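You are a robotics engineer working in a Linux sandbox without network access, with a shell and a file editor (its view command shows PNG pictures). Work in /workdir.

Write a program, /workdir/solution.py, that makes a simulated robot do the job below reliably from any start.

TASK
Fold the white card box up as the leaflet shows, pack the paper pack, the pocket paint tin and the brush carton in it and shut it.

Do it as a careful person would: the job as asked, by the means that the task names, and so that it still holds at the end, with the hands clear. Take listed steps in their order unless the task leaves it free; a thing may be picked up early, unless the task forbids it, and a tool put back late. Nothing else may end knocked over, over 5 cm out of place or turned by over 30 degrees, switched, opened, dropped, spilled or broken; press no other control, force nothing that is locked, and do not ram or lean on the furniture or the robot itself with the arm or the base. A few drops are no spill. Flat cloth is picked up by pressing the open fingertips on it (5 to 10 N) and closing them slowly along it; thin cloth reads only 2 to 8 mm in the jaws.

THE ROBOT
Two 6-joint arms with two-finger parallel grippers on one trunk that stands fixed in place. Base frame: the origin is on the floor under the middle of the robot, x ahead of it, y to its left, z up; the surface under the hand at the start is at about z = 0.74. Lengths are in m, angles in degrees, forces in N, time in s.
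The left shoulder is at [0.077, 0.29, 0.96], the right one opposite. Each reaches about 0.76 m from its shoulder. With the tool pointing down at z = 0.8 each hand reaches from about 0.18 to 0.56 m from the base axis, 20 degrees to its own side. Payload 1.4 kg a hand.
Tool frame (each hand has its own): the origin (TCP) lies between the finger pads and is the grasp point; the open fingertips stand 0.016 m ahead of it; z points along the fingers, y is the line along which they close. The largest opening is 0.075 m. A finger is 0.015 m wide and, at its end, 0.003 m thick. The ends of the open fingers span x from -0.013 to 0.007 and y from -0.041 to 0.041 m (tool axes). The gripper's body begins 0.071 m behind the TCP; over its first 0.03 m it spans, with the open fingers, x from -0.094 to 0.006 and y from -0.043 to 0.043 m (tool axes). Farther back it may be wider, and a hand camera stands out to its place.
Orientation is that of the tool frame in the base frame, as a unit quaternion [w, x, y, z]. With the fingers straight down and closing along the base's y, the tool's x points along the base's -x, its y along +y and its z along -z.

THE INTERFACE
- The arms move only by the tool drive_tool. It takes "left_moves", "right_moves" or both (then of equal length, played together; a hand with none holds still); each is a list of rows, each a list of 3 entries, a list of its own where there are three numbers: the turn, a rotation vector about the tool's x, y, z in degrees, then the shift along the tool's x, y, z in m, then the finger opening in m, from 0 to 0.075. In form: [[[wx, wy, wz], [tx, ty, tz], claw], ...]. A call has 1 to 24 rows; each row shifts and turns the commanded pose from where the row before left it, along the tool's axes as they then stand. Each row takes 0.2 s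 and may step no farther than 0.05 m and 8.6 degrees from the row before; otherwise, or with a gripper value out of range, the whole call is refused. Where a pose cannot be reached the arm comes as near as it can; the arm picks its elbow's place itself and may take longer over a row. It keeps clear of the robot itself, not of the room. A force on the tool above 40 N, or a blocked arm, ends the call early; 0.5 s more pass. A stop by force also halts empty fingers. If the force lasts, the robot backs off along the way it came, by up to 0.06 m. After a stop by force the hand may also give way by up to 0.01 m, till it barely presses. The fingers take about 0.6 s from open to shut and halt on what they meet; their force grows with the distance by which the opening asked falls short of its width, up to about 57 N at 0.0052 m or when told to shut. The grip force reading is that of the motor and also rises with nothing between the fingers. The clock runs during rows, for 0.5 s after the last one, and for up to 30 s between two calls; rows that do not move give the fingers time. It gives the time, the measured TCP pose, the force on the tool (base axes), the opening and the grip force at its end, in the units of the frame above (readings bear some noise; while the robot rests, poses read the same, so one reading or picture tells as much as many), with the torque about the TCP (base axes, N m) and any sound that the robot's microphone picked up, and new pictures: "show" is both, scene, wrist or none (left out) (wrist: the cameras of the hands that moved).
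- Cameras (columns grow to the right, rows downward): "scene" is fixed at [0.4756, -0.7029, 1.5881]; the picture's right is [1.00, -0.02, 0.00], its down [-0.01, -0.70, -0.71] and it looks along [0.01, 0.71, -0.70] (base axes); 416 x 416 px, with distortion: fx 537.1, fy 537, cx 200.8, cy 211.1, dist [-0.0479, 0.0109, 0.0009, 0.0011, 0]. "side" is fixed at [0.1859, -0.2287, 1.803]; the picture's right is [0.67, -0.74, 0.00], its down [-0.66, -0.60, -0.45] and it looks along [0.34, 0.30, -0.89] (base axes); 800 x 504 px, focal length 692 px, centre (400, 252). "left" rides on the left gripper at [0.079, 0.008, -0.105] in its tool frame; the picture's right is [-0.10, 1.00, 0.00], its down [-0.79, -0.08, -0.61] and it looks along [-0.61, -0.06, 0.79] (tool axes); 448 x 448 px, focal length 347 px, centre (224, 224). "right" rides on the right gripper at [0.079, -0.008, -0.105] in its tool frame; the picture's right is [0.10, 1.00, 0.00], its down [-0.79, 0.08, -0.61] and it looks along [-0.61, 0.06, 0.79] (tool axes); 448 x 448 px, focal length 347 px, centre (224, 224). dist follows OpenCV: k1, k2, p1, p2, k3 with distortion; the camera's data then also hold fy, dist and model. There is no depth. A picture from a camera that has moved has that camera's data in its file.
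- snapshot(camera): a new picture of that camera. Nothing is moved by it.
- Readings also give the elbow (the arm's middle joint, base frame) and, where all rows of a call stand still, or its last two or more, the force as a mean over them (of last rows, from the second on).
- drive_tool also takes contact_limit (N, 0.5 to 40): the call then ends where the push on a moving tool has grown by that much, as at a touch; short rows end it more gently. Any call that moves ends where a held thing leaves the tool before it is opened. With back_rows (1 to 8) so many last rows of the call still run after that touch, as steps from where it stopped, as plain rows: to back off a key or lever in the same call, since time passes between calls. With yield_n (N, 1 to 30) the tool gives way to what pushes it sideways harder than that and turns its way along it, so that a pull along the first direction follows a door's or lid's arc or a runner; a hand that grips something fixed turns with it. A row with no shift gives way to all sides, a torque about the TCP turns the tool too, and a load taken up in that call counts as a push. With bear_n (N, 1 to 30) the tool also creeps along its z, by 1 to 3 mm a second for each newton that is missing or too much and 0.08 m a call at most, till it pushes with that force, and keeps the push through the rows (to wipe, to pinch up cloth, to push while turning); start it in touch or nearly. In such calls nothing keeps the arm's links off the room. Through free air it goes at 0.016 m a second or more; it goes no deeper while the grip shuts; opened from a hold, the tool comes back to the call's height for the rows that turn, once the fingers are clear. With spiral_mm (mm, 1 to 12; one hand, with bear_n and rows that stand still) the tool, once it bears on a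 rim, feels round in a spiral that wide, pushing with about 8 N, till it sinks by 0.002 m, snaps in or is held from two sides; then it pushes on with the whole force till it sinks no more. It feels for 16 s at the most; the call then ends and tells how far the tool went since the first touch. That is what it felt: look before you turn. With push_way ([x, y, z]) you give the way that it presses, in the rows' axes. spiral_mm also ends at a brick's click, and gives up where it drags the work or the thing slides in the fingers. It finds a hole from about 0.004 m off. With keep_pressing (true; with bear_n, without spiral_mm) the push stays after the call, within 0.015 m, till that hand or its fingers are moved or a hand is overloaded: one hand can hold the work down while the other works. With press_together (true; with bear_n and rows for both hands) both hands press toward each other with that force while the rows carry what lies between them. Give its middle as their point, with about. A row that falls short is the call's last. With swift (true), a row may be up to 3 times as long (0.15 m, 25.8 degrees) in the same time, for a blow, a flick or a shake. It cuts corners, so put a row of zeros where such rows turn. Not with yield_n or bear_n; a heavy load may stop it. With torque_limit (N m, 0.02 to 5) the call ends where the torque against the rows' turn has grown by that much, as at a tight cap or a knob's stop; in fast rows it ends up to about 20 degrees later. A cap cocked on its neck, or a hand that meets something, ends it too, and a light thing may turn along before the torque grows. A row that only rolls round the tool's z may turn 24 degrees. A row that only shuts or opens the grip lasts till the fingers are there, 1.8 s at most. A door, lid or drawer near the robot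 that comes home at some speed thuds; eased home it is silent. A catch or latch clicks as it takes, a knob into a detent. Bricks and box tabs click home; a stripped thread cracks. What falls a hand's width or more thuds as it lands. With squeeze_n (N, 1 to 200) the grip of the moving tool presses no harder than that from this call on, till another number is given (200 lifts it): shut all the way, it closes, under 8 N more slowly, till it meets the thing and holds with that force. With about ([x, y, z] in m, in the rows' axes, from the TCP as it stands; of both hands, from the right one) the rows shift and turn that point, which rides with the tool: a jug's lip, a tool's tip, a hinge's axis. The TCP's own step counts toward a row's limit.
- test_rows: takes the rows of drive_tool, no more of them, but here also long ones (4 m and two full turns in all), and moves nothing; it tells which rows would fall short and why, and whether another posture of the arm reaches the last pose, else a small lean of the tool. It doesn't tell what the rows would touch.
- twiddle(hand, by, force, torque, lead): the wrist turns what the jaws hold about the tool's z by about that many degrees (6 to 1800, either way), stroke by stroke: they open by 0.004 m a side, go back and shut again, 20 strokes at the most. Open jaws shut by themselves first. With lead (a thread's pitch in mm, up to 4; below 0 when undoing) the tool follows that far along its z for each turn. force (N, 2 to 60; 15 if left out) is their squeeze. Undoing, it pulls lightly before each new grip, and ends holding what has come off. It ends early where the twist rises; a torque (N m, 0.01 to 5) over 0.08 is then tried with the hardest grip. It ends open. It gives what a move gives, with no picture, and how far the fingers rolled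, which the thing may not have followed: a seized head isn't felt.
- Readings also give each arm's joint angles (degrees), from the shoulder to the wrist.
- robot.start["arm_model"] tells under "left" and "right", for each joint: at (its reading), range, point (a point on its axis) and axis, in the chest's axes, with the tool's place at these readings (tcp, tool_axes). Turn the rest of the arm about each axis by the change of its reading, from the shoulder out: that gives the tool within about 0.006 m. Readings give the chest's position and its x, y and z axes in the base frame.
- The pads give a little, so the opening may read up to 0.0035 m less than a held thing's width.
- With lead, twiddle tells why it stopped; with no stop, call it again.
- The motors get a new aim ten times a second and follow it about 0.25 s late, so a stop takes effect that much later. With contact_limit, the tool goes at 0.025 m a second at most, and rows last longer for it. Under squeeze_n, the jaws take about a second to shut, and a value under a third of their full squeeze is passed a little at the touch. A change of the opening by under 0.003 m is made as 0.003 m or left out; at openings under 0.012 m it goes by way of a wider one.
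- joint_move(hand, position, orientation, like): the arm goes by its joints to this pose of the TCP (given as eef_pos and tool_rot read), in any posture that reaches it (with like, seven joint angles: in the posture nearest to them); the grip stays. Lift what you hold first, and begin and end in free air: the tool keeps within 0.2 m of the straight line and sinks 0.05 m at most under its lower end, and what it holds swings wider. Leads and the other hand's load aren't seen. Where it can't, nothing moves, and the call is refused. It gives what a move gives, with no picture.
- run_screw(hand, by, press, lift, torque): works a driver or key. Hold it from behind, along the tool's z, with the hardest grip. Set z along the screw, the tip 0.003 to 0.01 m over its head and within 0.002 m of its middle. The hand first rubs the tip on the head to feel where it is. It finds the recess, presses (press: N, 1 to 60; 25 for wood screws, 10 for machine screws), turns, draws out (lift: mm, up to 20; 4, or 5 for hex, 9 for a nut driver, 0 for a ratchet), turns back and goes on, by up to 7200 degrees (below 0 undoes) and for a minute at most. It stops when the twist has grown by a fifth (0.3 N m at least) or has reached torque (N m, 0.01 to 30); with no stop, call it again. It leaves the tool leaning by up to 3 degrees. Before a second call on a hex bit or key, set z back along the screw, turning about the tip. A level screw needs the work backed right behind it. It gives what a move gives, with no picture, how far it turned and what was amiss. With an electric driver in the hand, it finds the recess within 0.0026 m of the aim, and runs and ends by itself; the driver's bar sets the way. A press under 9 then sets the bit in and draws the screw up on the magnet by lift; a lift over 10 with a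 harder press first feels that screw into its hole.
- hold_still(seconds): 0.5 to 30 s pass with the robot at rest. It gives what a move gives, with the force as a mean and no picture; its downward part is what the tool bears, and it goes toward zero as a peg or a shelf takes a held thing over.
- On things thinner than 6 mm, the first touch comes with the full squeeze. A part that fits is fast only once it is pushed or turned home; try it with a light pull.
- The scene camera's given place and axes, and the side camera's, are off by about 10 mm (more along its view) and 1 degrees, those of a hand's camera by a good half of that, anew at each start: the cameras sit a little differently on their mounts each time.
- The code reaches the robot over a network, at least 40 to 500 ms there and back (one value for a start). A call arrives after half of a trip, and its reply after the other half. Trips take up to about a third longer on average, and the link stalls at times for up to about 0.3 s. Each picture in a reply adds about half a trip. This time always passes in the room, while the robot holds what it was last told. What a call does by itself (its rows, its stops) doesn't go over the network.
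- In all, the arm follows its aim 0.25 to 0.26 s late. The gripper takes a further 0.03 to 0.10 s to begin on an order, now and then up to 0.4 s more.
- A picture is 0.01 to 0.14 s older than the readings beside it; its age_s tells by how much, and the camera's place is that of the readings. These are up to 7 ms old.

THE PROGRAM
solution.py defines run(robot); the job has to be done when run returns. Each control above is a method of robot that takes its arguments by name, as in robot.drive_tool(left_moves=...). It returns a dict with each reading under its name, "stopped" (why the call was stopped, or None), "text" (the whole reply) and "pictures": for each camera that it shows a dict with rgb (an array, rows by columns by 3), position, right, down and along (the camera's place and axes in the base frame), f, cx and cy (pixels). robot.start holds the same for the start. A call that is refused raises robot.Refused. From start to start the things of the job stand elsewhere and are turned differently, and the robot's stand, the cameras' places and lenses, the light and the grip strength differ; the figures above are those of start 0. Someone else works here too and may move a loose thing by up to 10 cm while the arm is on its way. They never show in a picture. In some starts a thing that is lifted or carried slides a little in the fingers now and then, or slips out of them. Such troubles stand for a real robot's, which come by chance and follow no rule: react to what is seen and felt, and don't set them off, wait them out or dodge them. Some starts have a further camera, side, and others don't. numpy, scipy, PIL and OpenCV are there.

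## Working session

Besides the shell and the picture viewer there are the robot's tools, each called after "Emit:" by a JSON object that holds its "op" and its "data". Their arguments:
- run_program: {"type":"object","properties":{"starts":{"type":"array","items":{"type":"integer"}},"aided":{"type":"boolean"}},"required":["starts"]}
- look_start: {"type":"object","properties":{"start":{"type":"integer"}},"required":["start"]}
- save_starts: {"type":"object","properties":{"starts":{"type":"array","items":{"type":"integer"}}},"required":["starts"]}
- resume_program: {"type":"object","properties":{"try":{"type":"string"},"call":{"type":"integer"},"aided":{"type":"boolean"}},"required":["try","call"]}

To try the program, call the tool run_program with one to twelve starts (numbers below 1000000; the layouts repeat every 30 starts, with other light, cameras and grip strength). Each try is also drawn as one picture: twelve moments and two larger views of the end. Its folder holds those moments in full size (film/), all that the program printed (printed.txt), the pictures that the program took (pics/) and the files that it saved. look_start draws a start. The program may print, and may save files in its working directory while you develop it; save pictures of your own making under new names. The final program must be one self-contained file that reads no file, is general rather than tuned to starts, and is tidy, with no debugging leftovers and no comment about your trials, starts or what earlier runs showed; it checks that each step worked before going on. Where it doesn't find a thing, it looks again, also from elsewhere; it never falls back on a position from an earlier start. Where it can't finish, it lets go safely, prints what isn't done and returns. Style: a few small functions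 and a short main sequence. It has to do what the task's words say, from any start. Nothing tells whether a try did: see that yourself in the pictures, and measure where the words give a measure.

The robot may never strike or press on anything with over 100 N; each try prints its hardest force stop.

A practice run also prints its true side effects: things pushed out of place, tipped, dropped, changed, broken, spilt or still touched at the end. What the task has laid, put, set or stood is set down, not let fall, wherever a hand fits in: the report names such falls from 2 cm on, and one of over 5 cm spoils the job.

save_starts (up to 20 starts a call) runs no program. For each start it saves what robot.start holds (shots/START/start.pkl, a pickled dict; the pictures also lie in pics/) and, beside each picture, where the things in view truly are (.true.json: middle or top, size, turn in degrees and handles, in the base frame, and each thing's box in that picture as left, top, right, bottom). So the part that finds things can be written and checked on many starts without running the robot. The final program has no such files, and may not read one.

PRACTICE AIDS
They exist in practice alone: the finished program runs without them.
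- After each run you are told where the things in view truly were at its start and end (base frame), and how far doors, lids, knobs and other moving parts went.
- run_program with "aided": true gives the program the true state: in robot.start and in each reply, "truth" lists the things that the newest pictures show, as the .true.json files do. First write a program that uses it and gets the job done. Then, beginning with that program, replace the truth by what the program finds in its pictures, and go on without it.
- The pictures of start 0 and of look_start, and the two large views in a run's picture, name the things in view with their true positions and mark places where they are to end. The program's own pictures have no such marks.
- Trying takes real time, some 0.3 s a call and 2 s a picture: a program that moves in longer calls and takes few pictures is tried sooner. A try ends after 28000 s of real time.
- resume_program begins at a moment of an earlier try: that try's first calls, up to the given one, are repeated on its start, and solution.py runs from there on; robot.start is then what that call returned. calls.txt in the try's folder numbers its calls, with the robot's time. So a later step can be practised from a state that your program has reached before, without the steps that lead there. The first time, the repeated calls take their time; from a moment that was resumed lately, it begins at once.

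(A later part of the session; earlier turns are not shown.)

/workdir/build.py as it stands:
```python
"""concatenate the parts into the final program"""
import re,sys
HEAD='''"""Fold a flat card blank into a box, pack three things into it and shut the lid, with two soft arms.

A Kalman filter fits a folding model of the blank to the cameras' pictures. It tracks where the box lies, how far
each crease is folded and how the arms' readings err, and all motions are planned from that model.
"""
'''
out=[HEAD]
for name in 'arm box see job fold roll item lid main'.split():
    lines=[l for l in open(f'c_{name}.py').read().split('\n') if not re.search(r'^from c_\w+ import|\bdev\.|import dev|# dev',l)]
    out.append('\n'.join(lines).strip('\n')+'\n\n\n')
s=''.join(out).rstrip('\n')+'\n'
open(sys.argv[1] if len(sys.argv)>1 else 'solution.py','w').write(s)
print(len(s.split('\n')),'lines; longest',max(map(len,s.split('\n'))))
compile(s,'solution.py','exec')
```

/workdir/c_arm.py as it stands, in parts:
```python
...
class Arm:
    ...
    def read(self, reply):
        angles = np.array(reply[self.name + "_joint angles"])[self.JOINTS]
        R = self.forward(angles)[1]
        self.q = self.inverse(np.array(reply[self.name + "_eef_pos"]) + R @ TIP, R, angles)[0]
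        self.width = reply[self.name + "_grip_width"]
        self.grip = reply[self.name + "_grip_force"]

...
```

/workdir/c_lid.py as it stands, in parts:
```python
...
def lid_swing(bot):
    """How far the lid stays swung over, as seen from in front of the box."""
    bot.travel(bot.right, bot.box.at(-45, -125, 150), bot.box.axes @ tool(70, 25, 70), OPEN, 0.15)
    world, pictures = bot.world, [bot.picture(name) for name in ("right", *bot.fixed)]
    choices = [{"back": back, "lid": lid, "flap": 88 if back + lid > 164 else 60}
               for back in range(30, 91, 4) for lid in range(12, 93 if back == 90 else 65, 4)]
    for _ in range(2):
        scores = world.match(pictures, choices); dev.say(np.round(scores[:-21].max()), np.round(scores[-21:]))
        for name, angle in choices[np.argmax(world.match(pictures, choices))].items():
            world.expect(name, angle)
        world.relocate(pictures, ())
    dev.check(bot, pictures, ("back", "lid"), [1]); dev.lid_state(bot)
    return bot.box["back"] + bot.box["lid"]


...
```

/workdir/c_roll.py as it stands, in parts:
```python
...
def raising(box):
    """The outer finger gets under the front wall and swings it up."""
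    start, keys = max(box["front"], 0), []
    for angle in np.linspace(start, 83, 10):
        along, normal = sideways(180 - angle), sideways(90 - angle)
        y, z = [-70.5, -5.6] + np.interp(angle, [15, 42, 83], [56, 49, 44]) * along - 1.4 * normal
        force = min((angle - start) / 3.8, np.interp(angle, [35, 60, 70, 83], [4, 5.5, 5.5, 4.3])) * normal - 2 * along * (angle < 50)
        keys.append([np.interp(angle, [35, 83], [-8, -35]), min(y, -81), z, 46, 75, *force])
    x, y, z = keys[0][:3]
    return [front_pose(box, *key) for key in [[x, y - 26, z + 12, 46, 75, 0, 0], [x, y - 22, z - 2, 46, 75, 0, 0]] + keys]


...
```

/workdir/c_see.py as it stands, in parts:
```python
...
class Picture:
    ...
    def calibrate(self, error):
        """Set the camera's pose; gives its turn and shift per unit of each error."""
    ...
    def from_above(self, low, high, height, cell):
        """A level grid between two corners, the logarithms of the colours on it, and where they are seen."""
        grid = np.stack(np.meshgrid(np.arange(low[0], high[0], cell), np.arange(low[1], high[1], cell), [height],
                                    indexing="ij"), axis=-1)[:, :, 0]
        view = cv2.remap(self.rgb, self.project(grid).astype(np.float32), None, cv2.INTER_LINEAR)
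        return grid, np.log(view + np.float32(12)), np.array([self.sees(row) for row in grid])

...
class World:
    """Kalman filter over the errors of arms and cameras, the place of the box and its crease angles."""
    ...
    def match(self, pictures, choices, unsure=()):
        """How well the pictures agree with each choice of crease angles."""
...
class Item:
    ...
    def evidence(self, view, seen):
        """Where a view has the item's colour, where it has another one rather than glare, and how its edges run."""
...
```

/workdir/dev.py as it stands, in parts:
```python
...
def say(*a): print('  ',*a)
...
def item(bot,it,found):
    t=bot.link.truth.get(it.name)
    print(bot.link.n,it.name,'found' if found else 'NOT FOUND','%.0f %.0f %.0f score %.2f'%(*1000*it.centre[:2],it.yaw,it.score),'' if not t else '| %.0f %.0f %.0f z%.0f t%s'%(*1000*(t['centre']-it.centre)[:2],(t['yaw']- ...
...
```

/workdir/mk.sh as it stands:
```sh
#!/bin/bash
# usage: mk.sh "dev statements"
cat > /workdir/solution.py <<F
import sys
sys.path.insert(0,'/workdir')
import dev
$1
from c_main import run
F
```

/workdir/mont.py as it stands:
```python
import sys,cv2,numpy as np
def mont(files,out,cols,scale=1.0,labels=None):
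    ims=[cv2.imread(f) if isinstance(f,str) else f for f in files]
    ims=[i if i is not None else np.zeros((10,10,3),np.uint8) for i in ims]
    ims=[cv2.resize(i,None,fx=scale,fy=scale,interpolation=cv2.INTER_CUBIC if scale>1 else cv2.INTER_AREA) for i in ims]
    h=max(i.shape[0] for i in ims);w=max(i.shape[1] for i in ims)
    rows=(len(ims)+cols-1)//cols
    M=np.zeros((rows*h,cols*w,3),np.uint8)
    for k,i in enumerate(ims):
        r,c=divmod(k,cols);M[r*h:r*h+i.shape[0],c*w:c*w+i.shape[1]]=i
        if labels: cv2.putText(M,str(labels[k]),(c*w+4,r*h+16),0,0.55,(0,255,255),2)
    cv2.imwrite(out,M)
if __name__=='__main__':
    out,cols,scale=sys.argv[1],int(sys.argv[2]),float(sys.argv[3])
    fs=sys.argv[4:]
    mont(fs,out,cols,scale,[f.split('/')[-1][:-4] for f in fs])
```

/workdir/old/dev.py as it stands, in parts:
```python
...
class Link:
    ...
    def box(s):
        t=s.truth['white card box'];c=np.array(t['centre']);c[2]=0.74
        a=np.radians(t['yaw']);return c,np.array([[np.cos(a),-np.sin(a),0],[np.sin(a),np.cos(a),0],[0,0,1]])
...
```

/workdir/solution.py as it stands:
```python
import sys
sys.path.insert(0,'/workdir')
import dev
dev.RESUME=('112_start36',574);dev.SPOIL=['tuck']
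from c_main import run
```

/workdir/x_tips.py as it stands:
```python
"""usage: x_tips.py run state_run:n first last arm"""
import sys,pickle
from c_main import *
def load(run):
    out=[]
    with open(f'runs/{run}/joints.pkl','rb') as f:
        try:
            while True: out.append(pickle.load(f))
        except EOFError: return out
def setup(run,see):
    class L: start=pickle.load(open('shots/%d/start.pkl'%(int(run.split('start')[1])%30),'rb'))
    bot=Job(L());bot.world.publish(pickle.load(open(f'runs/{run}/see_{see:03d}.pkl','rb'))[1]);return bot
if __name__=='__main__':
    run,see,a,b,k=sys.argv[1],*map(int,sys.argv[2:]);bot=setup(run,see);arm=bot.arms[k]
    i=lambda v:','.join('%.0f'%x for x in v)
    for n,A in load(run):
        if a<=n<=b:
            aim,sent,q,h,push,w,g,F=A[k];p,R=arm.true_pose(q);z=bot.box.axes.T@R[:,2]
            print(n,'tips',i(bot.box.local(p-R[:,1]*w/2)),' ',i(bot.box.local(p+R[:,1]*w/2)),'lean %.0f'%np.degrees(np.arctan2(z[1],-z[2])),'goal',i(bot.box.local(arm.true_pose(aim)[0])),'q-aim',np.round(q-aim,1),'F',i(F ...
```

```bash
cd /workdir && grep -E "\[|see back|Trouble|The box|clamp|!" runs/113*/log.txt | cut -c1-170; python3 mont.py v.png 2 1 $(grep "see back" runs/113*/log.txt | awk '{print "runs/113_start36/see_"$1"_right.jpg"}')
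```

```text
579 see at 407 194 -2 [0.6 0.7] | 15 -5 -1 t0
581 clamp r(-61,-74,24)F(-1,-0,-8)g9  | 15 -6 -1 t0
585 see at 404 155 -0 [0.6 0.7] | 13 -2 -1 t3
   53.0 [ -83. -102. -127. -118. -118. -129. -147. -153. -117.  -98. -112.  -89. -108.  -97. -136. -107. -134. -156. -132. -138. -108.]
   348.0 [132. 123. 107. 135. 113. 120.  92.  78.  49.  34.  27.  35.  46.  36.  25.  -4.  36.  79.  77. 146. 137.]
607 see back 42/49 lid 40/32 at 405 150 0  | 13 -4 -2 t0
Trouble: the lid does not stay shut
612 see at 404 150 0 [0.7 0. ] | 14 -4 -2 t0
616 see at 404 150 0 [0.6 0.7] | 14 -4 -2 t0
618 clamp r(-59,-75,24)F(0,-0,-7)g9 inner=99 back=48 lid=32 | 14 -6 -1 t0
   100.0 [  1. -10. -27. -18. -49.  17.  40.  -9.   6.   5. -63. -36. -30.  32.  36.  65.  78.  46.  66.  81. 138.]
   260.0 [110. 102. 100.  95.  72. 130. 154. 101.  84.  92.  26.  44.  72. 117. 140. 179. 219. 209. 222. 247. 289.]
645 see back 91/88 lid 91/94 at 405 153 0  | 12 -10 -2 t0
The box is folded, packed and shut.
```

View /workdir/v.png

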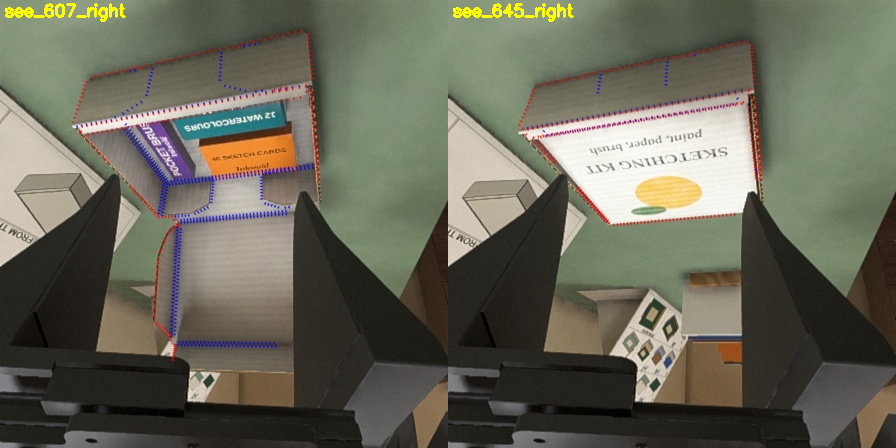

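```bash
cd /workdir && python3 - <<'E'
s=open('c_lid.py').read()
a=s.index('    choices = [{"back": back');b=s.index('    for _ in range(2):\n        scores = world.match')
s=s[:a]+'''    _, view, seen = pictures[0].from_above(bot.box.at(-55, -55), bot.box.at(45, 0), TABLE + 0.052, 0.002)
    showing = np.max([item.evidence(view, seen)[..., 0] for item in bot.items], axis=0).mean()
    dev.say('showing', showing)
    choices = [{"back": back, "lid": lid, "flap": 88 if back + lid > 164 else 60} for back in range(30, 91, 4)
               for lid in range(12, 93 if back == 90 else 65, 4) if showing > 0.3 or back + lid > 135]
'''+s[b:]
s=s.replace("        scores = world.match(pictures, choices); dev.say(np.round(scores[:-21].max()), np.round(scores[-21:]))\n","        scores = world.match(pictures, choices); dev.say('scores', np.round(scores[:-5].max()), np.round(scores[-5:]))\n")
open('c_lid.py','w').write(s)
E
cat > t_m.py <<'E'
from x_tips import *
for n in(607,645):
    bot=setup('113_start36',n);p=pickle.load(open(f'runs/113_start36/see_{n}.pkl','rb'))[0][0];p.calibrate(bot.world.state[World.PARTS['right']])
    _, view, seen = p.from_above(bot.box.at(-55, -55), bot.box.at(45, 0), TABLE + 0.052, 0.002)
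    print([item.evidence(view, seen)[..., 0].mean() for item in bot.items])
E
python3 t_m.py; python3 build.py; awk 'length>132{print FILENAME": "FNR": "length}' solution.py; cp solution.py sol_114.py;  ./mk.sh "dev.NOSIDE=dev.START%2==0"
```

```text
[np.float32(0.37285715), np.float32(0.125), np.float32(0.17357142)]
[np.float32(0.0), np.float32(0.0), np.float32(0.0)]
1824 lines; longest 134
solution.py: 1304: 134
```

```bash
cd /workdir && python3 - <<'E'
s=open('c_roll.py').read()
s=s.replace('''        force = min((angle - start) / 3.8, np.interp(angle, [35, 60, 70, 83], [4, 5.5, 5.5, 4.3])) * normal - 2 * along * (angle < 50)
''','''        bending = min((angle - start) / 3.8, np.interp(angle, [35, 60, 70, 83], [4, 5.5, 5.5, 4.3]))
        force = bending * normal - 2 * along * (angle < 50)
''')
open('c_roll.py','w').write(s)
E
```

```text
(no output)
```

Emit:
{"op": "run_program", "data": {"starts": [60,61,63,65,68,69,71,73,77,85,88,89], "aided": true}}

```text
start 60: the program ran to its end; ended at 1214 s after 618 calls; force stops 0; side effects: none; picture: runs/114_start60/film.png
truly, at the start (base frame, m): white card box middle [0.475, 0.132, 0.741], turned 18.0 degrees; paper pack middle [0.602, -0.117, 0.748], turned 167.0 degrees; white card box inside top [0.474, 0.134, 0.743], turned 18.0 degrees; pocket paint tin middle [0.498, -0.129, 0.749], turned -110.0 degrees; brush carton middle [0.69, -0.189, 0.748], turned 177.0 degrees; white card box left back ear middle [0.337, 0.193, 0.741], turned to 0.0 degrees (shut 90.0, open 0.0); white card box left side middle [0.368, 0.097, 0.741], turned to 0.0 degrees (shut 90.0, open 0.0); white card box back wall middle [0.443, 0.229, 0.741], turned to -0.0 degrees (shut 90.0, open 0.0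); white card box left lid wing middle [0.316, 0.292, 0.741], turned to 0.0 degrees (shut 90.0, open 0.0); white card box lid middle [0.413, 0.32, 0.741], turned to -0.0 degrees (shut 90.0, open 0.0); white card box left front ear middle [0.401, 0.0, 0.741], turned to -0.0 degrees (shut 90.0, open 0.0); white card box front wall middle [0.506, 0.035, 0.741], turned to -0.0 degrees (shut 90.0, open 0.0); white card box right back ear middle [0.549, 0.263, 0.741], turned to 0.0 degrees (shut 90.0, open 0.0); white card box wall top middle [0.515, 0.008, 0.741], turned to -0.0 degrees (shut 90.0, open 0.0); white card box right side middle [0.581, 0.167, 0.741], turned to -0.0 degrees (shut 90.0, open 0.0); white card box inner wall middle [0.524, -0.018, 0.741], turned to -0.0 degrees (shut 90.0, open 0.0)
truly, at the end (base frame, m): white card box middle [0.412, 0.142, 0.741], turned -1.0 degrees; paper pack middle [0.39, 0.178, 0.751], turned 178.0 degrees; white card box inside top [0.412, 0.143, 0.743], turned -1.0 degrees; pocket paint tin middle [0.384, 0.118, 0.752], turned 178.0 degrees; brush carton middle [0.461, 0.145, 0.751], turned 88.0 degrees; white card box left back ear middle [0.355, 0.216, 0.767], turned to 90.4 degrees (shut 90.0, open 0.0); white card box back wall middle [0.413, 0.219, 0.767], turned to 87.7 degrees (shut 90.0, open 0.0); brass thumb nut middle [0.419, 0.7, 0.746], turned -90.0 degrees; white card box left lid wing middle [0.329, 0.148, 0.771], turned to 88.3 degrees (shut 90.0, open 0.0); white card box left side middle [0.325, 0.143, 0.767], turned to 89.7 degrees (shut 90.0, open 0.0); white card box right back ear middle [0.472, 0.213, 0.767], turned to 90.4 degrees (shut 90.0, open 0.0); white card box lid middle [0.412, 0.148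, 0.79], turned to 93.5 degrees (shut 90.0, open 0.0); brass thumb nut middle [0.419, 0.76, 0.746], turned -90.0 degrees
truly, parts that move: white card box left back ear turns from 90 (shut) to 0 (open) degrees: 0 at the start, -2.9 to 160.6 on the way, 90.4 at the end; white card box left side turns from 90 (shut) to 0 (open) degrees: 0 at the start, 0 to 135.9 on the way, 89.7 at the end; white card box back wall turns from 90 (shut) to 0 (open) degrees: -0 at the start, -1.3 to 90.5 on the way, 87.7 at the end; white card box left lid wing turns from 90 (shut) to 0 (open) degrees: 0 at the start, 0 to 152.4 on the way, 88.3 at the end; white card box lid turns from 90 (shut) to 0 (open) degrees: -0 at the start, -1.3 to 94 on the way, 93.5 at the end; white card box left front ear turns from 90 (shut) to 0 (open) degrees: -0 at the start, -3 to 154.2 on the way, 89.6 at the end; white card box front wall turns from 90 (shut) to 0 (open) degrees: -0 at the start, -0.9 to 92.1 on the way, 89.4 at the end; white card box right back ear turns from 90 (shut) to 0 (open) degrees: 0 at the start, -14 to 164.1 on the way, 90.4 at the end

start 61: the program ran to its end; ended at 1128 s after 580 calls; force stops 0; side effects: none; picture: runs/114_start61/film.png
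truly, at the start (base frame, m): white card box middle [0.436, 0.172, 0.741], turned 2.0 degrees; paper pack middle [0.46, -0.147, 0.748], turned -83.0 degrees; white card box inside top [0.436, 0.174, 0.743], turned 2.0 degrees; pocket paint tin middle [0.348, -0.155, 0.749], turned -93.0 degrees; brush carton middle [0.58, -0.144, 0.748], turned 17.0 degrees; white card box left front ear middle [0.328, 0.066, 0.741], turned to -0.0 degrees (shut 90.0, open 0.0); white card box left side middle [0.325, 0.169, 0.741], turned to 0.0 degrees (shut 90.0, open 0.0); white card box inner wall middle [0.441, 0.014, 0.741], turned to -0.0 degrees (shut 90.0, open 0.0); white card box wall top middle [0.44, 0.042, 0.741], turned to -0.0 degrees (shut 90.0, open 0.0); white card box front wall middle [0.439, 0.07, 0.741], turned to -0.0 degrees (shut 90.0, open 0.0); white card box left back ear middle [0.322, 0.27, 0.741], turned to 0.0 degrees (shut 90.0, open 0.0); white card box back wall middle [0.433, 0.274, 0.741], turned to -0.0 degrees (shut 90.0, open 0.0); white card box right front ear middle [0.551, 0.073, 0.741], turned to -0.0 degrees (shut 90.0, open 0.0); white card box left lid wing middle [0.329, 0.37, 0.741], turned to 0.0 degrees (shut 90.0, open 0.0); white card box right side middle [0.548, 0.176, 0.741], turned to 0.0 degrees (shut 90.0, open 0.0); white card box lid middle [0.43, 0.37, 0.741], turned to 0.0 degrees (shut 90.0, open 0.0)
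truly, at the end (base frame, m): white card box middle [0.413, 0.137, 0.741], turned -1.0 degrees; paper pack middle [0.392, 0.174, 0.751], turned 180.0 degrees; white card box inside top [0.413, 0.139, 0.743], turned -1.0 degrees; pocket paint tin middle [0.387, 0.113, 0.752], turned 179.0 degrees; brush carton middle [0.462, 0.138, 0.751], turned -91.0 degrees; brass thumb nut middle [0.319, 0.7, 0.746], turned -90.0 degrees; white card box left back ear middle [0.355, 0.211, 0.767], turned to 90.3 degrees (shut 90.0, open 0.0); brass thumb nut middle [0.319, 0.76, 0.746], turned -90.0 degrees; white page block middle [0.484, 0.666, 0.801], turned 0.0 degrees; white card box back wall middle [0.414, 0.215, 0.767], turned to 87.6 degrees (shut 90.0, open 0.0); white card box left lid wing middle [0.331, 0.143, 0.772], turned to 89.5 degrees (shut 90.0, open 0.0); blue divider middle [0.49, 0.711, 0.801], turned 0.0 degrees; white card box left side middle [0.326, 0.139, 0.767], turned to 89.7 degrees (shut 90.0, open 0.0); slotted block middle [0.484, 0.71, 0.753], turned -90.0 degrees; white card box lid middle [0.413, 0.144, 0.791], turned to 92.8 degrees (shut 90.0, open 0.0); white card box right back ear middle [0.472, 0.21, 0.767], turned to 90.3 degrees (shut 90.0, open 0.0)
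truly, parts that move: white card box left front ear turns from 90 (shut) to 0 (open) degrees: -0 at the start, -8.2 to 154.2 on the way, 89.6 at the end; white card box left side turns from 90 (shut) to 0 (open) degrees: 0 at the start, 0 to 138.5 on the way, 89.7 at the end; white card box inner wall turns from 90 (shut) to 0 (open) degrees: -0 at the start, -0 to 123.4 on the way, 94.5 at the end; white card box wall top turns from 90 (shut) to 0 (open) degrees: -0 at the start, -0.1 to 90.1 on the way, 84.7 at the end; white card box front wall turns from 90 (shut) to 0 (open) degrees: -0 at the start, -0.5 to 91.4 on the way, 89.5 at the end; white card box left back ear turns from 90 (shut) to 0 (open) degrees: 0 at the start, -8.2 to 160.1 on the way, 90.3 at the end; white card box back wall turns from 90 (shut) to 0 (open) degrees: -0 at the start, -1.3 to 90.5 on the way, 87.6 at the end; white card box right front ear turns from 90 (shut) to 0 (open) degrees: -0 at the start, -13.2 to 156.5 on the way, 89.6 at the end

start 63: the program ran to its end; ended at 1273 s after 645 calls; force stops 0; side effects: none; picture: runs/114_start63/film.png
truly, at the start (base frame, m): white card box middle [0.448, 0.217, 0.741], turned 25.0 degrees; paper pack middle [0.453, -0.08, 0.748], turned 85.0 degrees; white card box inside top [0.448, 0.218, 0.743], turned 25.0 degrees; pocket paint tin middle [0.339, -0.091, 0.749], turned -176.0 degrees; brush carton middle [0.568, -0.048, 0.748], turned 18.0 degrees; white card box left side middle [0.347, 0.171, 0.741], turned to 0.0 degrees (shut 90.0, open 0.0); white card box left front ear middle [0.389, 0.077, 0.741], turned to -0.0 degrees (shut 90.0, open 0.0); white card box left back ear middle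 [0.305, 0.263, 0.741], turned to 0.0 degrees (shut 90.0, open 0.0); white card box front wall middle [0.491, 0.124, 0.741], turned to -0.0 degrees (shut 90.0, open 0.0); white card box back wall middle [0.406, 0.31, 0.741], turned to -0.0 degrees (shut 90.0, open 0.0); white card box wall top middle [0.502, 0.099, 0.741], turned to -0.0 degrees (shut 90.0, open 0.0); white card box left lid wing middle [0.273, 0.358, 0.741], turned to 0.0 degrees (shut 90.0, open 0.0); white card box inner wall middle [0.514, 0.073, 0.741], turned to -0.0 degrees (shut 90.0, open 0.0); white card box lid middle [0.366, 0.397, 0.741], turned to 0.0 degrees (shut 90.0, open 0.0); white card box right side middle [0.55, 0.263, 0.741], turned to 0.0 degrees (shut 90.0, open 0.0); white card box right front ear middle [0.592, 0.17, 0.741], turned to -0.0 degrees (shut 90.0, open 0.0)
truly, at the end (base frame, m): white card box middle [0.411, 0.146, 0.741], turned -1.0 degrees; pocket paint tin middle [0.388, 0.12, 0.752], turned 179.0 degrees; brush carton middle [0.46, 0.143, 0.751], turned -92.0 degrees; white card box left back ear middle [0.354, 0.221, 0.767], turned to 89.7 degrees (shut 90.0, open 0.0); white card box back wall middle [0.413, 0.224, 0.767], turned to 87.7 degrees (shut 90.0, open 0.0); white card box left lid wing middle [0.329, 0.152, 0.772], turned to 90.6 degrees (shut 90.0, open 0.0); white card box left side middle [0.324, 0.148, 0.767], turned to 89.5 degrees (shut 90.0, open 0.0); white page block middle [0.484, 0.716, 0.801], turned 0.0 degrees; white card box lid middle [0.411, 0.153, 0.792], turned to 92.2 degrees (shut 90.0, open 0.0); white card box right back ear middle [0.471, 0.217, 0.767], turned to 91.5 degrees (shut 90.0, open 0.0)
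truly, parts that move: white card box left side turns from 90 (shut) to 0 (open) degrees: 0 at the start, 0 to 138.4 on the way, 89.5 at the end; white card box left front ear turns from 90 (shut) to 0 (open) degrees: -0 at the start, -7.9 to 153.9 on the way, 89.6 at the end; white card box left back ear turns from 90 (shut) to 0 (open) degrees: 0 at the start, -7.9 to 160.2 on the way, 89.7 at the end; white card box front wall turns from 90 (shut) to 0 (open) degrees: -0 at the start, -0.4 to 90.9 on the way, 89.5 at the end; white card box back wall turns from 90 (shut) to 0 (open) degrees: -0 at the start, -1.3 to 90.5 on the way, 87.7 at the end; white card box wall top turns from 90 (shut) to 0 (open) degrees: -0 at the start, -0.1 to 87.6 on the way, 83.1 at the end; white card box left lid wing turns from 90 (shut) to 0 (open) degrees: 0 at the start, 0 to 156.4 on the way, 90.6 at the end; white card box inner wall turns from 90 (shut) to 0 (open) degrees: -0 at the start, -0 to 124.5 on the way, 96 at the end

start 65: the program ran to its end; ended at 1447 s after 612 calls; force stops 0; side effects: none; picture: runs/114_start65/film.png
truly, at the start (base frame, m): white card box middle [0.391, 0.192, 0.741], turned 7.0 degrees; paper pack middle [0.422, -0.097, 0.748], turned 174.0 degrees; white card box inside top [0.391, 0.193, 0.743], turned 7.0 degrees; pocket paint tin middle [0.295, -0.016, 0.749], turned -99.0 degrees; brush carton middle [0.48, -0.009, 0.748], turned 22.0 degrees; white card box left side middle [0.28, 0.179, 0.741], turned to 0.0 degrees (shut 90.0, open 0.0); white card box left back ear middle [0.269, 0.279, 0.741], turned to 0.0 degrees (shut 90.0, open 0.0); white card box back wall middle [0.379, 0.293, 0.741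], turned to -0.0 degrees (shut 90.0, open 0.0); white card box left lid wing middle [0.267, 0.38, 0.741], turned to 0.0 degrees (shut 90.0, open 0.0); white card box left front ear middle [0.293, 0.077, 0.741], turned to -0.0 degrees (shut 90.0, open 0.0); white card box front wall middle [0.403, 0.091, 0.741], turned to -0.0 degrees (shut 90.0, open 0.0); white card box lid middle [0.368, 0.389, 0.741], turned to 0.0 degrees (shut 90.0, open 0.0); white card box right side middle [0.502, 0.205, 0.741], turned to 0.0 degrees (shut 90.0, open 0.0); white card box right back ear middle [0.49, 0.305, 0.741], turned to 0.0 degrees (shut 90.0, open 0.0); white card box wall top middle [0.407, 0.062, 0.741], turned to -0.0 degrees (shut 90.0, open 0.0); white card box inner wall middle [0.41, 0.035, 0.741], turned to -0.0 degrees (shut 90.0, open 0.0)
truly, at the end (base frame, m): white card box middle [0.406, 0.143, 0.741], turned 1.0 degrees; paper pack middle [0.385, 0.178, 0.751], turned -179.0 degrees; white card box inside top [0.406, 0.144, 0.743], turned 1.0 degrees; pocket paint tin middle [0.386, 0.119, 0.752], turned -179.0 degrees; brush carton middle [0.456, 0.15, 0.751], turned -89.0 degrees; white card box left back ear middle [0.347, 0.215, 0.767], turned to 89.6 degrees (shut 90.0, open 0.0); white card box back wall middle [0.405, 0.219, 0.767], turned to 89.9 degrees (shut 90.0, open 0.0); white card box left lid wing middle [0.324, 0.144, 0.769], turned to 87.9 degrees (shut 90.0, open 0.0); white card box left side middle [0.32, 0.141, 0.767], turned to 89.5 degrees (shut 90.0, open 0.0); white page block middle [0.484, 0.716, 0.801], turned 0.0 degrees; white card box right back ear middle [0.464, 0.217, 0.767], turned to 89.6 degrees (shut 90.0, open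 0.0); white card box lid middle [0.406, 0.148, 0.788], turned to 92.7 degrees (shut 90.0, open 0.0); blue divider middle [0.49, 0.761, 0.801], turned 0.0 degrees
truly, parts that move: white card box left side turns from 90 (shut) to 0 (open) degrees: 0 at the start, 0 to 137.4 on the way, 89.5 at the end; white card box left back ear turns from 90 (shut) to 0 (open) degrees: 0 at the start, -5.8 to 159.8 on the way, 89.6 at the end; white card box back wall turns from 90 (shut) to 0 (open) degrees: -0 at the start, -1 to 90.5 on the way, 89.9 at the end; white card box left lid wing turns from 90 (shut) to 0 (open) degrees: 0 at the start, 0 to 149.5 on the way, 87.9 at the end; white card box left front ear turns from 90 (shut) to 0 (open) degrees: -0 at the start, -5.8 to 154 on the way, 89.6 at the end; white card box front wall turns from 90 (shut) to 0 (open) degrees: -0 at the start, -1.3 to 91.1 on the way, 89.5 at the end; white card box lid turns from 90 (shut) to 0 (open) degrees: 0 at the start, -0.9 to 92.7 on the way, 92.7 at the end; white card box right side turns from 90 (shut) to 0 (open) degrees: 0 at the start, 0 to 140.7 on the way, 89.5 at the end

start 68: the program ran to its end; ended at 1464 s after 615 calls; force stops 0; side effects: none; picture: runs/114_start68/film.png
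truly, at the start (base frame, m): white card box middle [0.443, 0.182, 0.741], turned 10.0 degrees; paper pack middle [0.426, -0.094, 0.748], turned -82.0 degrees; white card box inside top [0.442, 0.183, 0.743], turned 10.0 degrees; pocket paint tin middle [0.323, -0.041, 0.749], turned -122.0 degrees; brush carton middle [0.584, -0.065, 0.748], turned 116.0 degrees; white card box left side middle [0.333, 0.162, 0.741], turned to 0.0 degrees (shut 90.0, open 0.0); white card box left back ear middle [0.315, 0.262, 0.741], turned to 0.0 degrees (shut 90.0, open 0.0); white card box left front ear middle [0.351, 0.061, 0.741], turned to -0.0 degrees (shut 90.0, open 0.0); white card box inner wall middle [0.47, 0.026, 0.741], turned to 0.0 degrees (shut 90.0, open 0.0); white card box back wall middle [0.425, 0.282, 0.741], turned to -0.0 degrees (shut 90.0, open 0.0); white card box left lid wing middle [0.308, 0.362, 0.741], turned to 0.0 degrees (shut 90.0, open 0.0); white card box wall top middle [0.465, 0.053, 0.741], turned to -0.0 degrees (shut 90.0, open 0.0); white card box front wall middle [0.46, 0.081, 0.741], turned to -0.0 degrees (shut 90.0, open 0.0); white card box lid middle [0.408, 0.377, 0.741], turned to 0.0 degrees (shut 90.0, open 0.0); white card box right side middle [0.553, 0.201, 0.741], turned to 0.0 degrees (shut 90.0, open 0.0); white card box right back ear middle [0.535, 0.301, 0.741], turned to 0.0 degrees (shut 90.0, open 0.0)
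truly, at the end (base frame, m): white card box middle [0.411, 0.149, 0.741], turned 0.0 degrees; paper pack middle [0.387, 0.185, 0.751], turned 180.0 degrees; white card box inside top [0.411, 0.151, 0.743], turned 0.0 degrees; pocket paint tin middle [0.391, 0.123, 0.752], turned -179.0 degrees; brush carton middle [0.461, 0.157, 0.751], turned 90.0 degrees; white card box left back ear middle [0.352, 0.222, 0.767], turned to 89.8 degrees (shut 90.0, open 0.0); white card box back wall middle [0.411, 0.227, 0.767], turned to 87.9 degrees (shut 90.0, open 0.0); brass thumb nut middle [0.319, 0.75, 0.746], turned -90.0 degrees; white card box left lid wing middle [0.328, 0.153, 0.772], turned to 87.9 degrees (shut 90.0, open 0.0); white card box left side middle [0.324, 0.149, 0.767], turned to 89.5 degrees (shut 90.0, open 0.0); white page block middle [0.484, 0.716, 0.801], turned 0.0 degrees; white card box lid middle [0.411, 0.156, 0.791], turned to 92.4 degrees (shut 90.0, open 0.0); white card box right back ear middle [0.47, 0.221, 0.767], turned to 92.7 degrees (shut 90.0, open 0.0); brass thumb nut middle [0.319, 0.81, 0.746], turned -90.0 degrees; blue divider middle [0.49, 0.761, 0.801], turned 0.0 degrees
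truly, parts that move: white card box left side turns from 90 (shut) to 0 (open) degrees: 0 at the start, 0 to 138.1 on the way, 89.5 at the end; white card box left back ear turns from 90 (shut) to 0 (open) degrees: 0 at the start, -7.3 to 160.6 on the way, 89.8 at the end; white card box left front ear turns from 90 (shut) to 0 (open) degrees: -0 at the start, -7.4 to 153.9 on the way, 89.6 at the end; white card box inner wall turns from 90 (shut) to 0 (open) degrees: 0 at the start, 0 to 123.9 on the way, 99.1 at the end; white card box back wall turns from 90 (shut) to 0 (open) degrees: -0 at the start, -1.3 to 90.5 on the way, 87.9 at the end; white card box left lid wing turns from 90 (shut) to 0 (open) degrees: 0 at the start, 0 to 149.4 on the way, 87.9 at the end; white card box wall top turns from 90 (shut) to 0 (open) degrees: -0 at the start, -0.1 to 85.3 on the way, 79.9 at the end; white card box front wall turns from 90 (shut) to 0 (open) degrees: -0 at the start, -2.3 to 91.3 on the way, 89.5 at the end

start 69: the program ran to its end; ended at 1345 s after 600 calls; force stops 0; side effects: none; picture: runs/114_start69/film.png
truly, at the start (base frame, m): white card box middle [0.425, 0.239, 0.741], turned 24.0 degrees; paper pack middle [0.473, -0.033, 0.748], turned -101.0 degrees; white card box inside top [0.424, 0.241, 0.743], turned 24.0 degrees; pocket paint tin middle [0.459, -0.133, 0.749], turned -178.0 degrees; brush carton middle [0.588, -0.001, 0.748], turned 91.0 degrees; white card box left side middle [0.323, 0.193, 0.741], turned to 0.0 degrees (shut 90.0, open 0.0); white card box left front ear middle [0.365, 0.1, 0.741], turned to -0.0 degrees (shut 90.0, open 0.0); white card box left back ear middle [0.282,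 0.286, 0.741], turned to 0.0 degrees (shut 90.0, open 0.0); white card box inner wall middle [0.49, 0.095, 0.741], turned to 0.0 degrees (shut 90.0, open 0.0); white card box front wall middle [0.467, 0.146, 0.741], turned to -0.0 degrees (shut 90.0, open 0.0); white card box back wall middle [0.384, 0.332, 0.741], turned to -0.0 degrees (shut 90.0, open 0.0); white card box wall top middle [0.478, 0.12, 0.741], turned to -0.0 degrees (shut 90.0, open 0.0); white card box left lid wing middle [0.251, 0.381, 0.741], turned to 0.0 degrees (shut 90.0, open 0.0); white card box lid middle [0.344, 0.42, 0.741], turned to 0.0 degrees (shut 90.0, open 0.0); white card box right side middle [0.527, 0.285, 0.741], turned to -0.0 degrees (shut 90.0, open 0.0); white card box right front ear middle [0.569, 0.191, 0.741], turned to -0.0 degrees (shut 90.0, open 0.0)
truly, at the end (base frame, m): white card box middle [0.406, 0.143, 0.741], turned -1.0 degrees; paper pack middle [0.386, 0.18, 0.751], turned 179.0 degrees; white card box inside top [0.406, 0.145, 0.743], turned -1.0 degrees; pocket paint tin middle [0.383, 0.12, 0.752], turned 179.0 degrees; brush carton middle [0.46, 0.148, 0.751], turned -92.0 degrees; white card box left back ear middle [0.348, 0.217, 0.767], turned to 90.5 degrees (shut 90.0, open 0.0); brass thumb nut middle [0.319, 0.75, 0.746], turned -90.0 degrees; white card box back wall middle [0.407, 0.221, 0.767], turned to 88.0 degrees (shut 90.0, open 0.0); white card box left lid wing middle [0.323, 0.148, 0.771], turned to 87.9 degrees (shut 90.0, open 0.0); white card box left side middle [0.319, 0.145, 0.767], turned to 89.5 degrees (shut 90.0, open 0.0); white page block middle [0.484, 0.716, 0.801], turned 0.0 degrees; brass thumb nut middle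 [0.319, 0.81, 0.746], turned -90.0 degrees; white card box lid middle [0.406, 0.15, 0.79], turned to 92.8 degrees (shut 90.0, open 0.0); white card box right back ear middle [0.465, 0.214, 0.767], turned to 93.2 degrees (shut 90.0, open 0.0); blue divider middle [0.49, 0.761, 0.801], turned 0.0 degrees
truly, parts that move: white card box left side turns from 90 (shut) to 0 (open) degrees: 0 at the start, 0 to 139.2 on the way, 89.5 at the end; white card box left front ear turns from 90 (shut) to 0 (open) degrees: -0 at the start, -9.5 to 154 on the way, 89.6 at the end; white card box left back ear turns from 90 (shut) to 0 (open) degrees: 0 at the start, -9.5 to 160 on the way, 90.5 at the end; white card box inner wall turns from 90 (shut) to 0 (open) degrees: 0 at the start, 0 to 124.5 on the way, 99.5 at the end; white card box front wall turns from 90 (shut) to 0 (open) degrees: -0 at the start, -0.7 to 90.7 on the way, 89.5 at the end; white card box back wall turns from 90 (shut) to 0 (open) degrees: -0 at the start, -0.8 to 90.5 on the way, 88 at the end; white card box wall top turns from 90 (shut) to 0 (open) degrees: -0 at the start, -0.1 to 84.8 on the way, 79.5 at the end; white card box left lid wing turns from 90 (shut) to 0 (open) degrees: 0 at the start, 0 to 150.8 on the way, 87.9 at the end

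start 71: the program ran to its end; ended at 1295 s after 574 calls; force stops 0; side effects: none; picture: runs/114_start71/film.png
truly, at the start (base frame, m): white card box middle [0.421, 0.153, 0.741], turned -10.0 degrees; paper pack middle [0.46, -0.205, 0.748], turned 109.0 degrees; white card box inside top [0.421, 0.154, 0.743], turned -10.0 degrees; pocket paint tin middle [0.306, -0.154, 0.749], turned -74.0 degrees; brush carton middle [0.62, -0.094, 0.748], turned 22.0 degrees; white card box left front ear middle [0.294, 0.07, 0.741], turned to -0.0 degrees (shut 90.0, open 0.0); white card box left side middle [0.311, 0.171, 0.741], turned to 0.0 degrees (shut 90.0, open 0.0); white card box front wall middle [0.404, 0.052, 0.741], turned to -0.0 degrees (shut 90.0, open 0.0); white card box wall top middle [0.399, 0.024, 0.741], turned to -0.0 degrees (shut 90.0, open 0.0); white card box inner wall middle [0.395, -0.003, 0.741], turned to 0.0 degrees (shut 90.0, open 0.0); white card box left back ear middle [0.328, 0.271, 0.741], turned to 0.0 degrees (shut 90.0, open 0.0); white card box back wall middle [0.438, 0.253, 0.741], turned to -0.0 degrees (shut 90.0, open 0.0); white card box right front ear middle [0.514, 0.033, 0.741], turned to -0.0 degrees (shut 90.0, open 0.0); white card box right side middle [0.531, 0.134, 0.741], turned to 0.0 degrees (shut 90.0, open 0.0); white card box right back ear middle [0.548, 0.234, 0.741], turned to 0.0 degrees (shut 90.0, open 0.0); white card box left lid wing middle [0.355, 0.368, 0.741], turned to 0.0 degrees (shut 90.0, open 0.0)
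truly, at the end (base frame, m): white card box middle [0.406, 0.145, 0.741], turned -1.0 degrees; paper pack middle [0.386, 0.18, 0.751], turned 179.0 degrees; white card box inside top [0.406, 0.147, 0.743], turned -1.0 degrees; pocket paint tin middle [0.382, 0.12, 0.752], turned 179.0 degrees; brush carton middle [0.454, 0.145, 0.751], turned -91.0 degrees; brass thumb nut middle [0.319, 0.65, 0.746], turned -90.0 degrees; brass thumb nut middle [0.319, 0.71, 0.746], turned -90.0 degrees; white page block middle [0.484, 0.616, 0.801], turned 0.0 degrees; white card box left back ear middle [0.349, 0.219, 0.767], turned to 89.9 degrees (shut 90.0, open 0.0); blue divider middle [0.49, 0.661, 0.801], turned 0.0 degrees; white card box back wall middle [0.407, 0.222, 0.767], turned to 88.1 degrees (shut 90.0, open 0.0); white card box left lid wing middle [0.323, 0.151, 0.769], turned to 89.2 degrees (shut 90.0, open 0.0); brown page block middle [0.484, 0.704, 0.801], turned 0.0 degrees; slotted block middle [0.484, 0.66, 0.753], turned -90.0 degrees; white card box left side middle [0.319, 0.147, 0.767], turned to 89.6 degrees (shut 90.0, open 0.0); white card box right back ear middle [0.466, 0.217, 0.767], turned to 89.5 degrees (shut 90.0, open 0.0)
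truly, parts that move: white card box left front ear turns from 90 (shut) to 0 (open) degrees: -0 at the start, -3.3 to 154.1 on the way, 89.6 at the end; white card box left side turns from 90 (shut) to 0 (open) degrees: 0 at the start, 0 to 136.1 on the way, 89.6 at the end; white card box front wall turns from 90 (shut) to 0 (open) degrees: -0 at the start, -1.3 to 90.8 on the way, 89.5 at the end; white card box wall top turns from 90 (shut) to 0 (open) degrees: -0 at the start, -0.1 to 84.3 on the way, 79.9 at the end; white card box inner wall turns from 90 (shut) to 0 (open) degrees: 0 at the start, 0 to 123.4 on the way, 99.2 at the end; white card box left back ear turns from 90 (shut) to 0 (open) degrees: 0 at the start, -3.2 to 160.2 on the way, 89.9 at the end; white card box back wall turns from 90 (shut) to 0 (open) degrees: -0 at the start, -1 to 90.6 on the way, 88.1 at the end; white card box right front ear turns from 90 (shut) to 0 (open) degrees: -0 at the start, -11.6 to 153.9 on the way, 89.6 at the end

start 73: the program ran to its end; ended at 1440 s after 651 calls; force stops 1, the hardest at 40 N; side effects: none; picture: runs/114_start73/film.png
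truly, at the start (base frame, m): white card box middle [0.427, 0.237, 0.741], turned -1.0 degrees; paper pack middle [0.522, -0.031, 0.748], turned 60.0 degrees; white card box inside top [0.427, 0.239, 0.743], turned -1.0 degrees; pocket paint tin middle [0.375, -0.078, 0.749], turned -45.0 degrees; brush carton middle [0.656, -0.03, 0.748], turned 82.0 degrees; white card box left side middle [0.315, 0.238, 0.741], turned to 0.0 degrees (shut 90.0, open 0.0); white card box left back ear middle [0.316, 0.34, 0.741], turned to 0.0 degrees (shut 90.0, open 0.0); white card box back wall middle [0.428, 0.339, 0.741], turned to -0.0 degrees (shut 90.0, open 0.0); white card box left front ear middle [0.314, 0.136, 0.741], turned to -0.0 degrees (shut 90.0, open 0.0); white card box front wall middle [0.426, 0.136, 0.741], turned to -0.0 degrees (shut 90.0, open 0.0); white card box left lid wing middle [0.328, 0.44, 0.741], turned to 0.0 degrees (shut 90.0, open 0.0); white card box wall top middle [0.425, 0.107, 0.741], turned to -0.0 degrees (shut 90.0, open 0.0); white card box lid middle [0.429, 0.436, 0.741], turned to 0.0 degrees (shut 90.0, open 0.0); white card box right side middle [0.538, 0.236, 0.741], turned to 0.0 degrees (shut 90.0, open 0.0); white card box right back ear middle [0.539, 0.337, 0.741], turned to 0.0 degrees (shut 90.0, open 0.0); white card box inner wall middle [0.425, 0.079, 0.741], turned to -0.0 degrees (shut 90.0, open 0.0)
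truly, at the end (base frame, m): white card box middle [0.404, 0.158, 0.741], turned -1.0 degrees; paper pack middle [0.383, 0.193, 0.751], turned -1.0 degrees; pocket paint tin middle [0.383, 0.135, 0.752], turned -1.0 degrees; brush carton middle [0.454, 0.166, 0.755], turned -91.0 degrees; white card box left back ear middle [0.347, 0.233, 0.767], turned to 89.4 degrees (shut 90.0, open 0.0); white card box back wall middle [0.406, 0.236, 0.767], turned to 87.5 degrees (shut 90.0, open 0.0); white card box left lid wing middle [0.323, 0.164, 0.772], turned to 92.1 degrees (shut 90.0, open 0.0); white card box left side middle [0.318, 0.16, 0.767], turned to 89.5 degrees (shut 90.0, open 0.0); brass thumb nut middle [0.369, 0.75, 0.746], turned -90.0 degrees; white card box lid middle [0.405, 0.165, 0.791], turned to 92.8 degrees (shut 90.0, open 0.0); white card box right back ear middle [0.464, 0.23, 0.767], turned to 89.5 degrees (shut 90.0, open 0.0); brass thumb nut middle [0.369, 0.81, 0.746], turned -90.0 degrees; white page block middle [0.534, 0.716, 0.801], turned 0.0 degrees
truly, parts that move: white card box left side turns from 90 (shut) to 0 (open) degrees: 0 at the start, 0 to 137.1 on the way, 89.5 at the end; white card box left back ear turns from 90 (shut) to 0 (open) degrees: 0 at the start, -5.2 to 160.3 on the way, 89.4 at the end; white card box back wall turns from 90 (shut) to 0 (open) degrees: -0 at the start, -1.3 to 90.5 on the way, 87.5 at the end; white card box left front ear turns from 90 (shut) to 0 (open) degrees: -0 at the start, -5.3 to 153.7 on the way, 89.6 at the end; white card box front wall turns from 90 (shut) to 0 (open) degrees: -0 at the start, -0.8 to 91.1 on the way, 89.5 at the end; white card box left lid wing turns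 from 90 (shut) to 0 (open) degrees: 0 at the start, 0 to 157.8 on the way, 92.1 at the end; white card box wall top turns from 90 (shut) to 0 (open) degrees: -0 at the start, -0.1 to 84.6 on the way, 78.8 at the end; white card box lid turns from 90 (shut) to 0 (open) degrees: 0 at the start, -3.3 to 92.8 on the way, 92.8 at the end

start 77: the program ran to its end; ended at 1407 s after 606 calls; force stops 0; side effects: none; picture: runs/114_start77/film.png
truly, at the start (base frame, m): white card box middle [0.52, 0.152, 0.741], turned 15.0 degrees; paper pack middle [0.694, -0.084, 0.748], turned -22.0 degrees; white card box inside top [0.52, 0.153, 0.743], turned 15.0 degrees; pocket paint tin middle [0.362, -0.041, 0.749], turned 110.0 degrees; brush carton middle [0.5, -0.11, 0.748], turned -145.0 degrees; white card box left back ear middle [0.386, 0.221, 0.741], turned to 0.0 degrees (shut 90.0, open 0.0); white card box left side middle [0.412, 0.123, 0.741], turned to 0.0 degrees (shut 90.0, open 0.0); white card box left lid wing middle [0.371, 0.32, 0.741], turned to 0.0 degrees (shut 90.0, open 0.0); white card box back wall middle [0.494, 0.25, 0.741], turned to -0.0 degrees (shut 90.0, open 0.0); white card box lid middle [0.469, 0.343, 0.741], turned to 0.0 degrees (shut 90.0, open 0.0); white card box left front ear middle [0.439, 0.024, 0.741], turned to -0.0 degrees (shut 90.0, open 0.0); white card box front wall middle [0.546, 0.053, 0.741], turned to -0.0 degrees (shut 90.0, open 0.0); white card box right back ear middle [0.602, 0.278, 0.741], turned to 0.0 degrees (shut 90.0, open 0.0); white card box lid flap middle [0.445, 0.432, 0.741], turned to 0.0 degrees (shut 90.0, open 0.0); white card box wall top middle [0.554, 0.026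, 0.741], turned to -0.0 degrees (shut 90.0, open 0.0); white card box right lid wing middle [0.566, 0.372, 0.741], turned to 0.0 degrees (shut 90.0, open 0.0)
truly, at the end (base frame, m): white card box middle [0.41, 0.142, 0.741], turned -1.0 degrees; paper pack middle [0.388, 0.178, 0.751], turned -1.0 degrees; white card box inside top [0.41, 0.144, 0.743], turned -1.0 degrees; pocket paint tin middle [0.388, 0.114, 0.752], turned -1.0 degrees; brush carton middle [0.458, 0.137, 0.751], turned 89.0 degrees; white card box left back ear middle [0.352, 0.216, 0.767], turned to 90.3 degrees (shut 90.0, open 0.0); brass thumb nut middle [0.369, 0.7, 0.746], turned -90.0 degrees; white card box back wall middle [0.411, 0.22, 0.767], turned to 87.6 degrees (shut 90.0, open 0.0); white card box left lid wing middle [0.327, 0.147, 0.772], turned to 88.5 degrees (shut 90.0, open 0.0); white card box left side middle [0.323, 0.143, 0.767], turned to 89.6 degrees (shut 90.0, open 0.0); brass thumb nut middle [0.369, 0.76, 0.746], turned -90.0 degrees; white card box lid middle [0.41, 0.149, 0.791], turned to 92.6 degrees (shut 90.0, open 0.0); white card box right back ear middle [0.469, 0.215, 0.767], turned to 90.4 degrees (shut 90.0, open 0.0); white page block middle [0.534, 0.666, 0.801], turned 0.0 degrees; blue divider middle [0.54, 0.711, 0.801], turned 0.0 degrees
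truly, parts that move: white card box left back ear turns from 90 (shut) to 0 (open) degrees: 0 at the start, -0.9 to 160.7 on the way, 90.3 at the end; white card box left side turns from 90 (shut) to 0 (open) degrees: 0 at the start, 0 to 134.6 on the way, 89.6 at the end; white card box left lid wing turns from 90 (shut) to 0 (open) degrees: 0 at the start, 0 to 151.7 on the way, 88.5 at the end; white card box back wall turns from 90 (shut) to 0 (open) degrees: -0 at the start, -1.3 to 90.5 on the way, 87.6 at the end; white card box lid turns from 90 (shut) to 0 (open) degrees: 0 at the start, -1.6 to 94.5 on the way, 92.6 at the end; white card box left front ear turns from 90 (shut) to 0 (open) degrees: -0 at the start, -1.6 to 153.7 on the way, 89.6 at the end; white card box front wall turns from 90 (shut) to 0 (open) degrees: -0 at the start, -1.3 to 91.9 on the way, 89.6 at the end; white card box right back ear turns from 90 (shut) to 0 (open) degrees: 0 at the start, -14.2 to 163.3 on the way, 90.4 at the end

start 85: the program ran to its end; ended at 1225 s after 635 calls; force stops 0; side effects: none; picture: runs/114_start85/film.png
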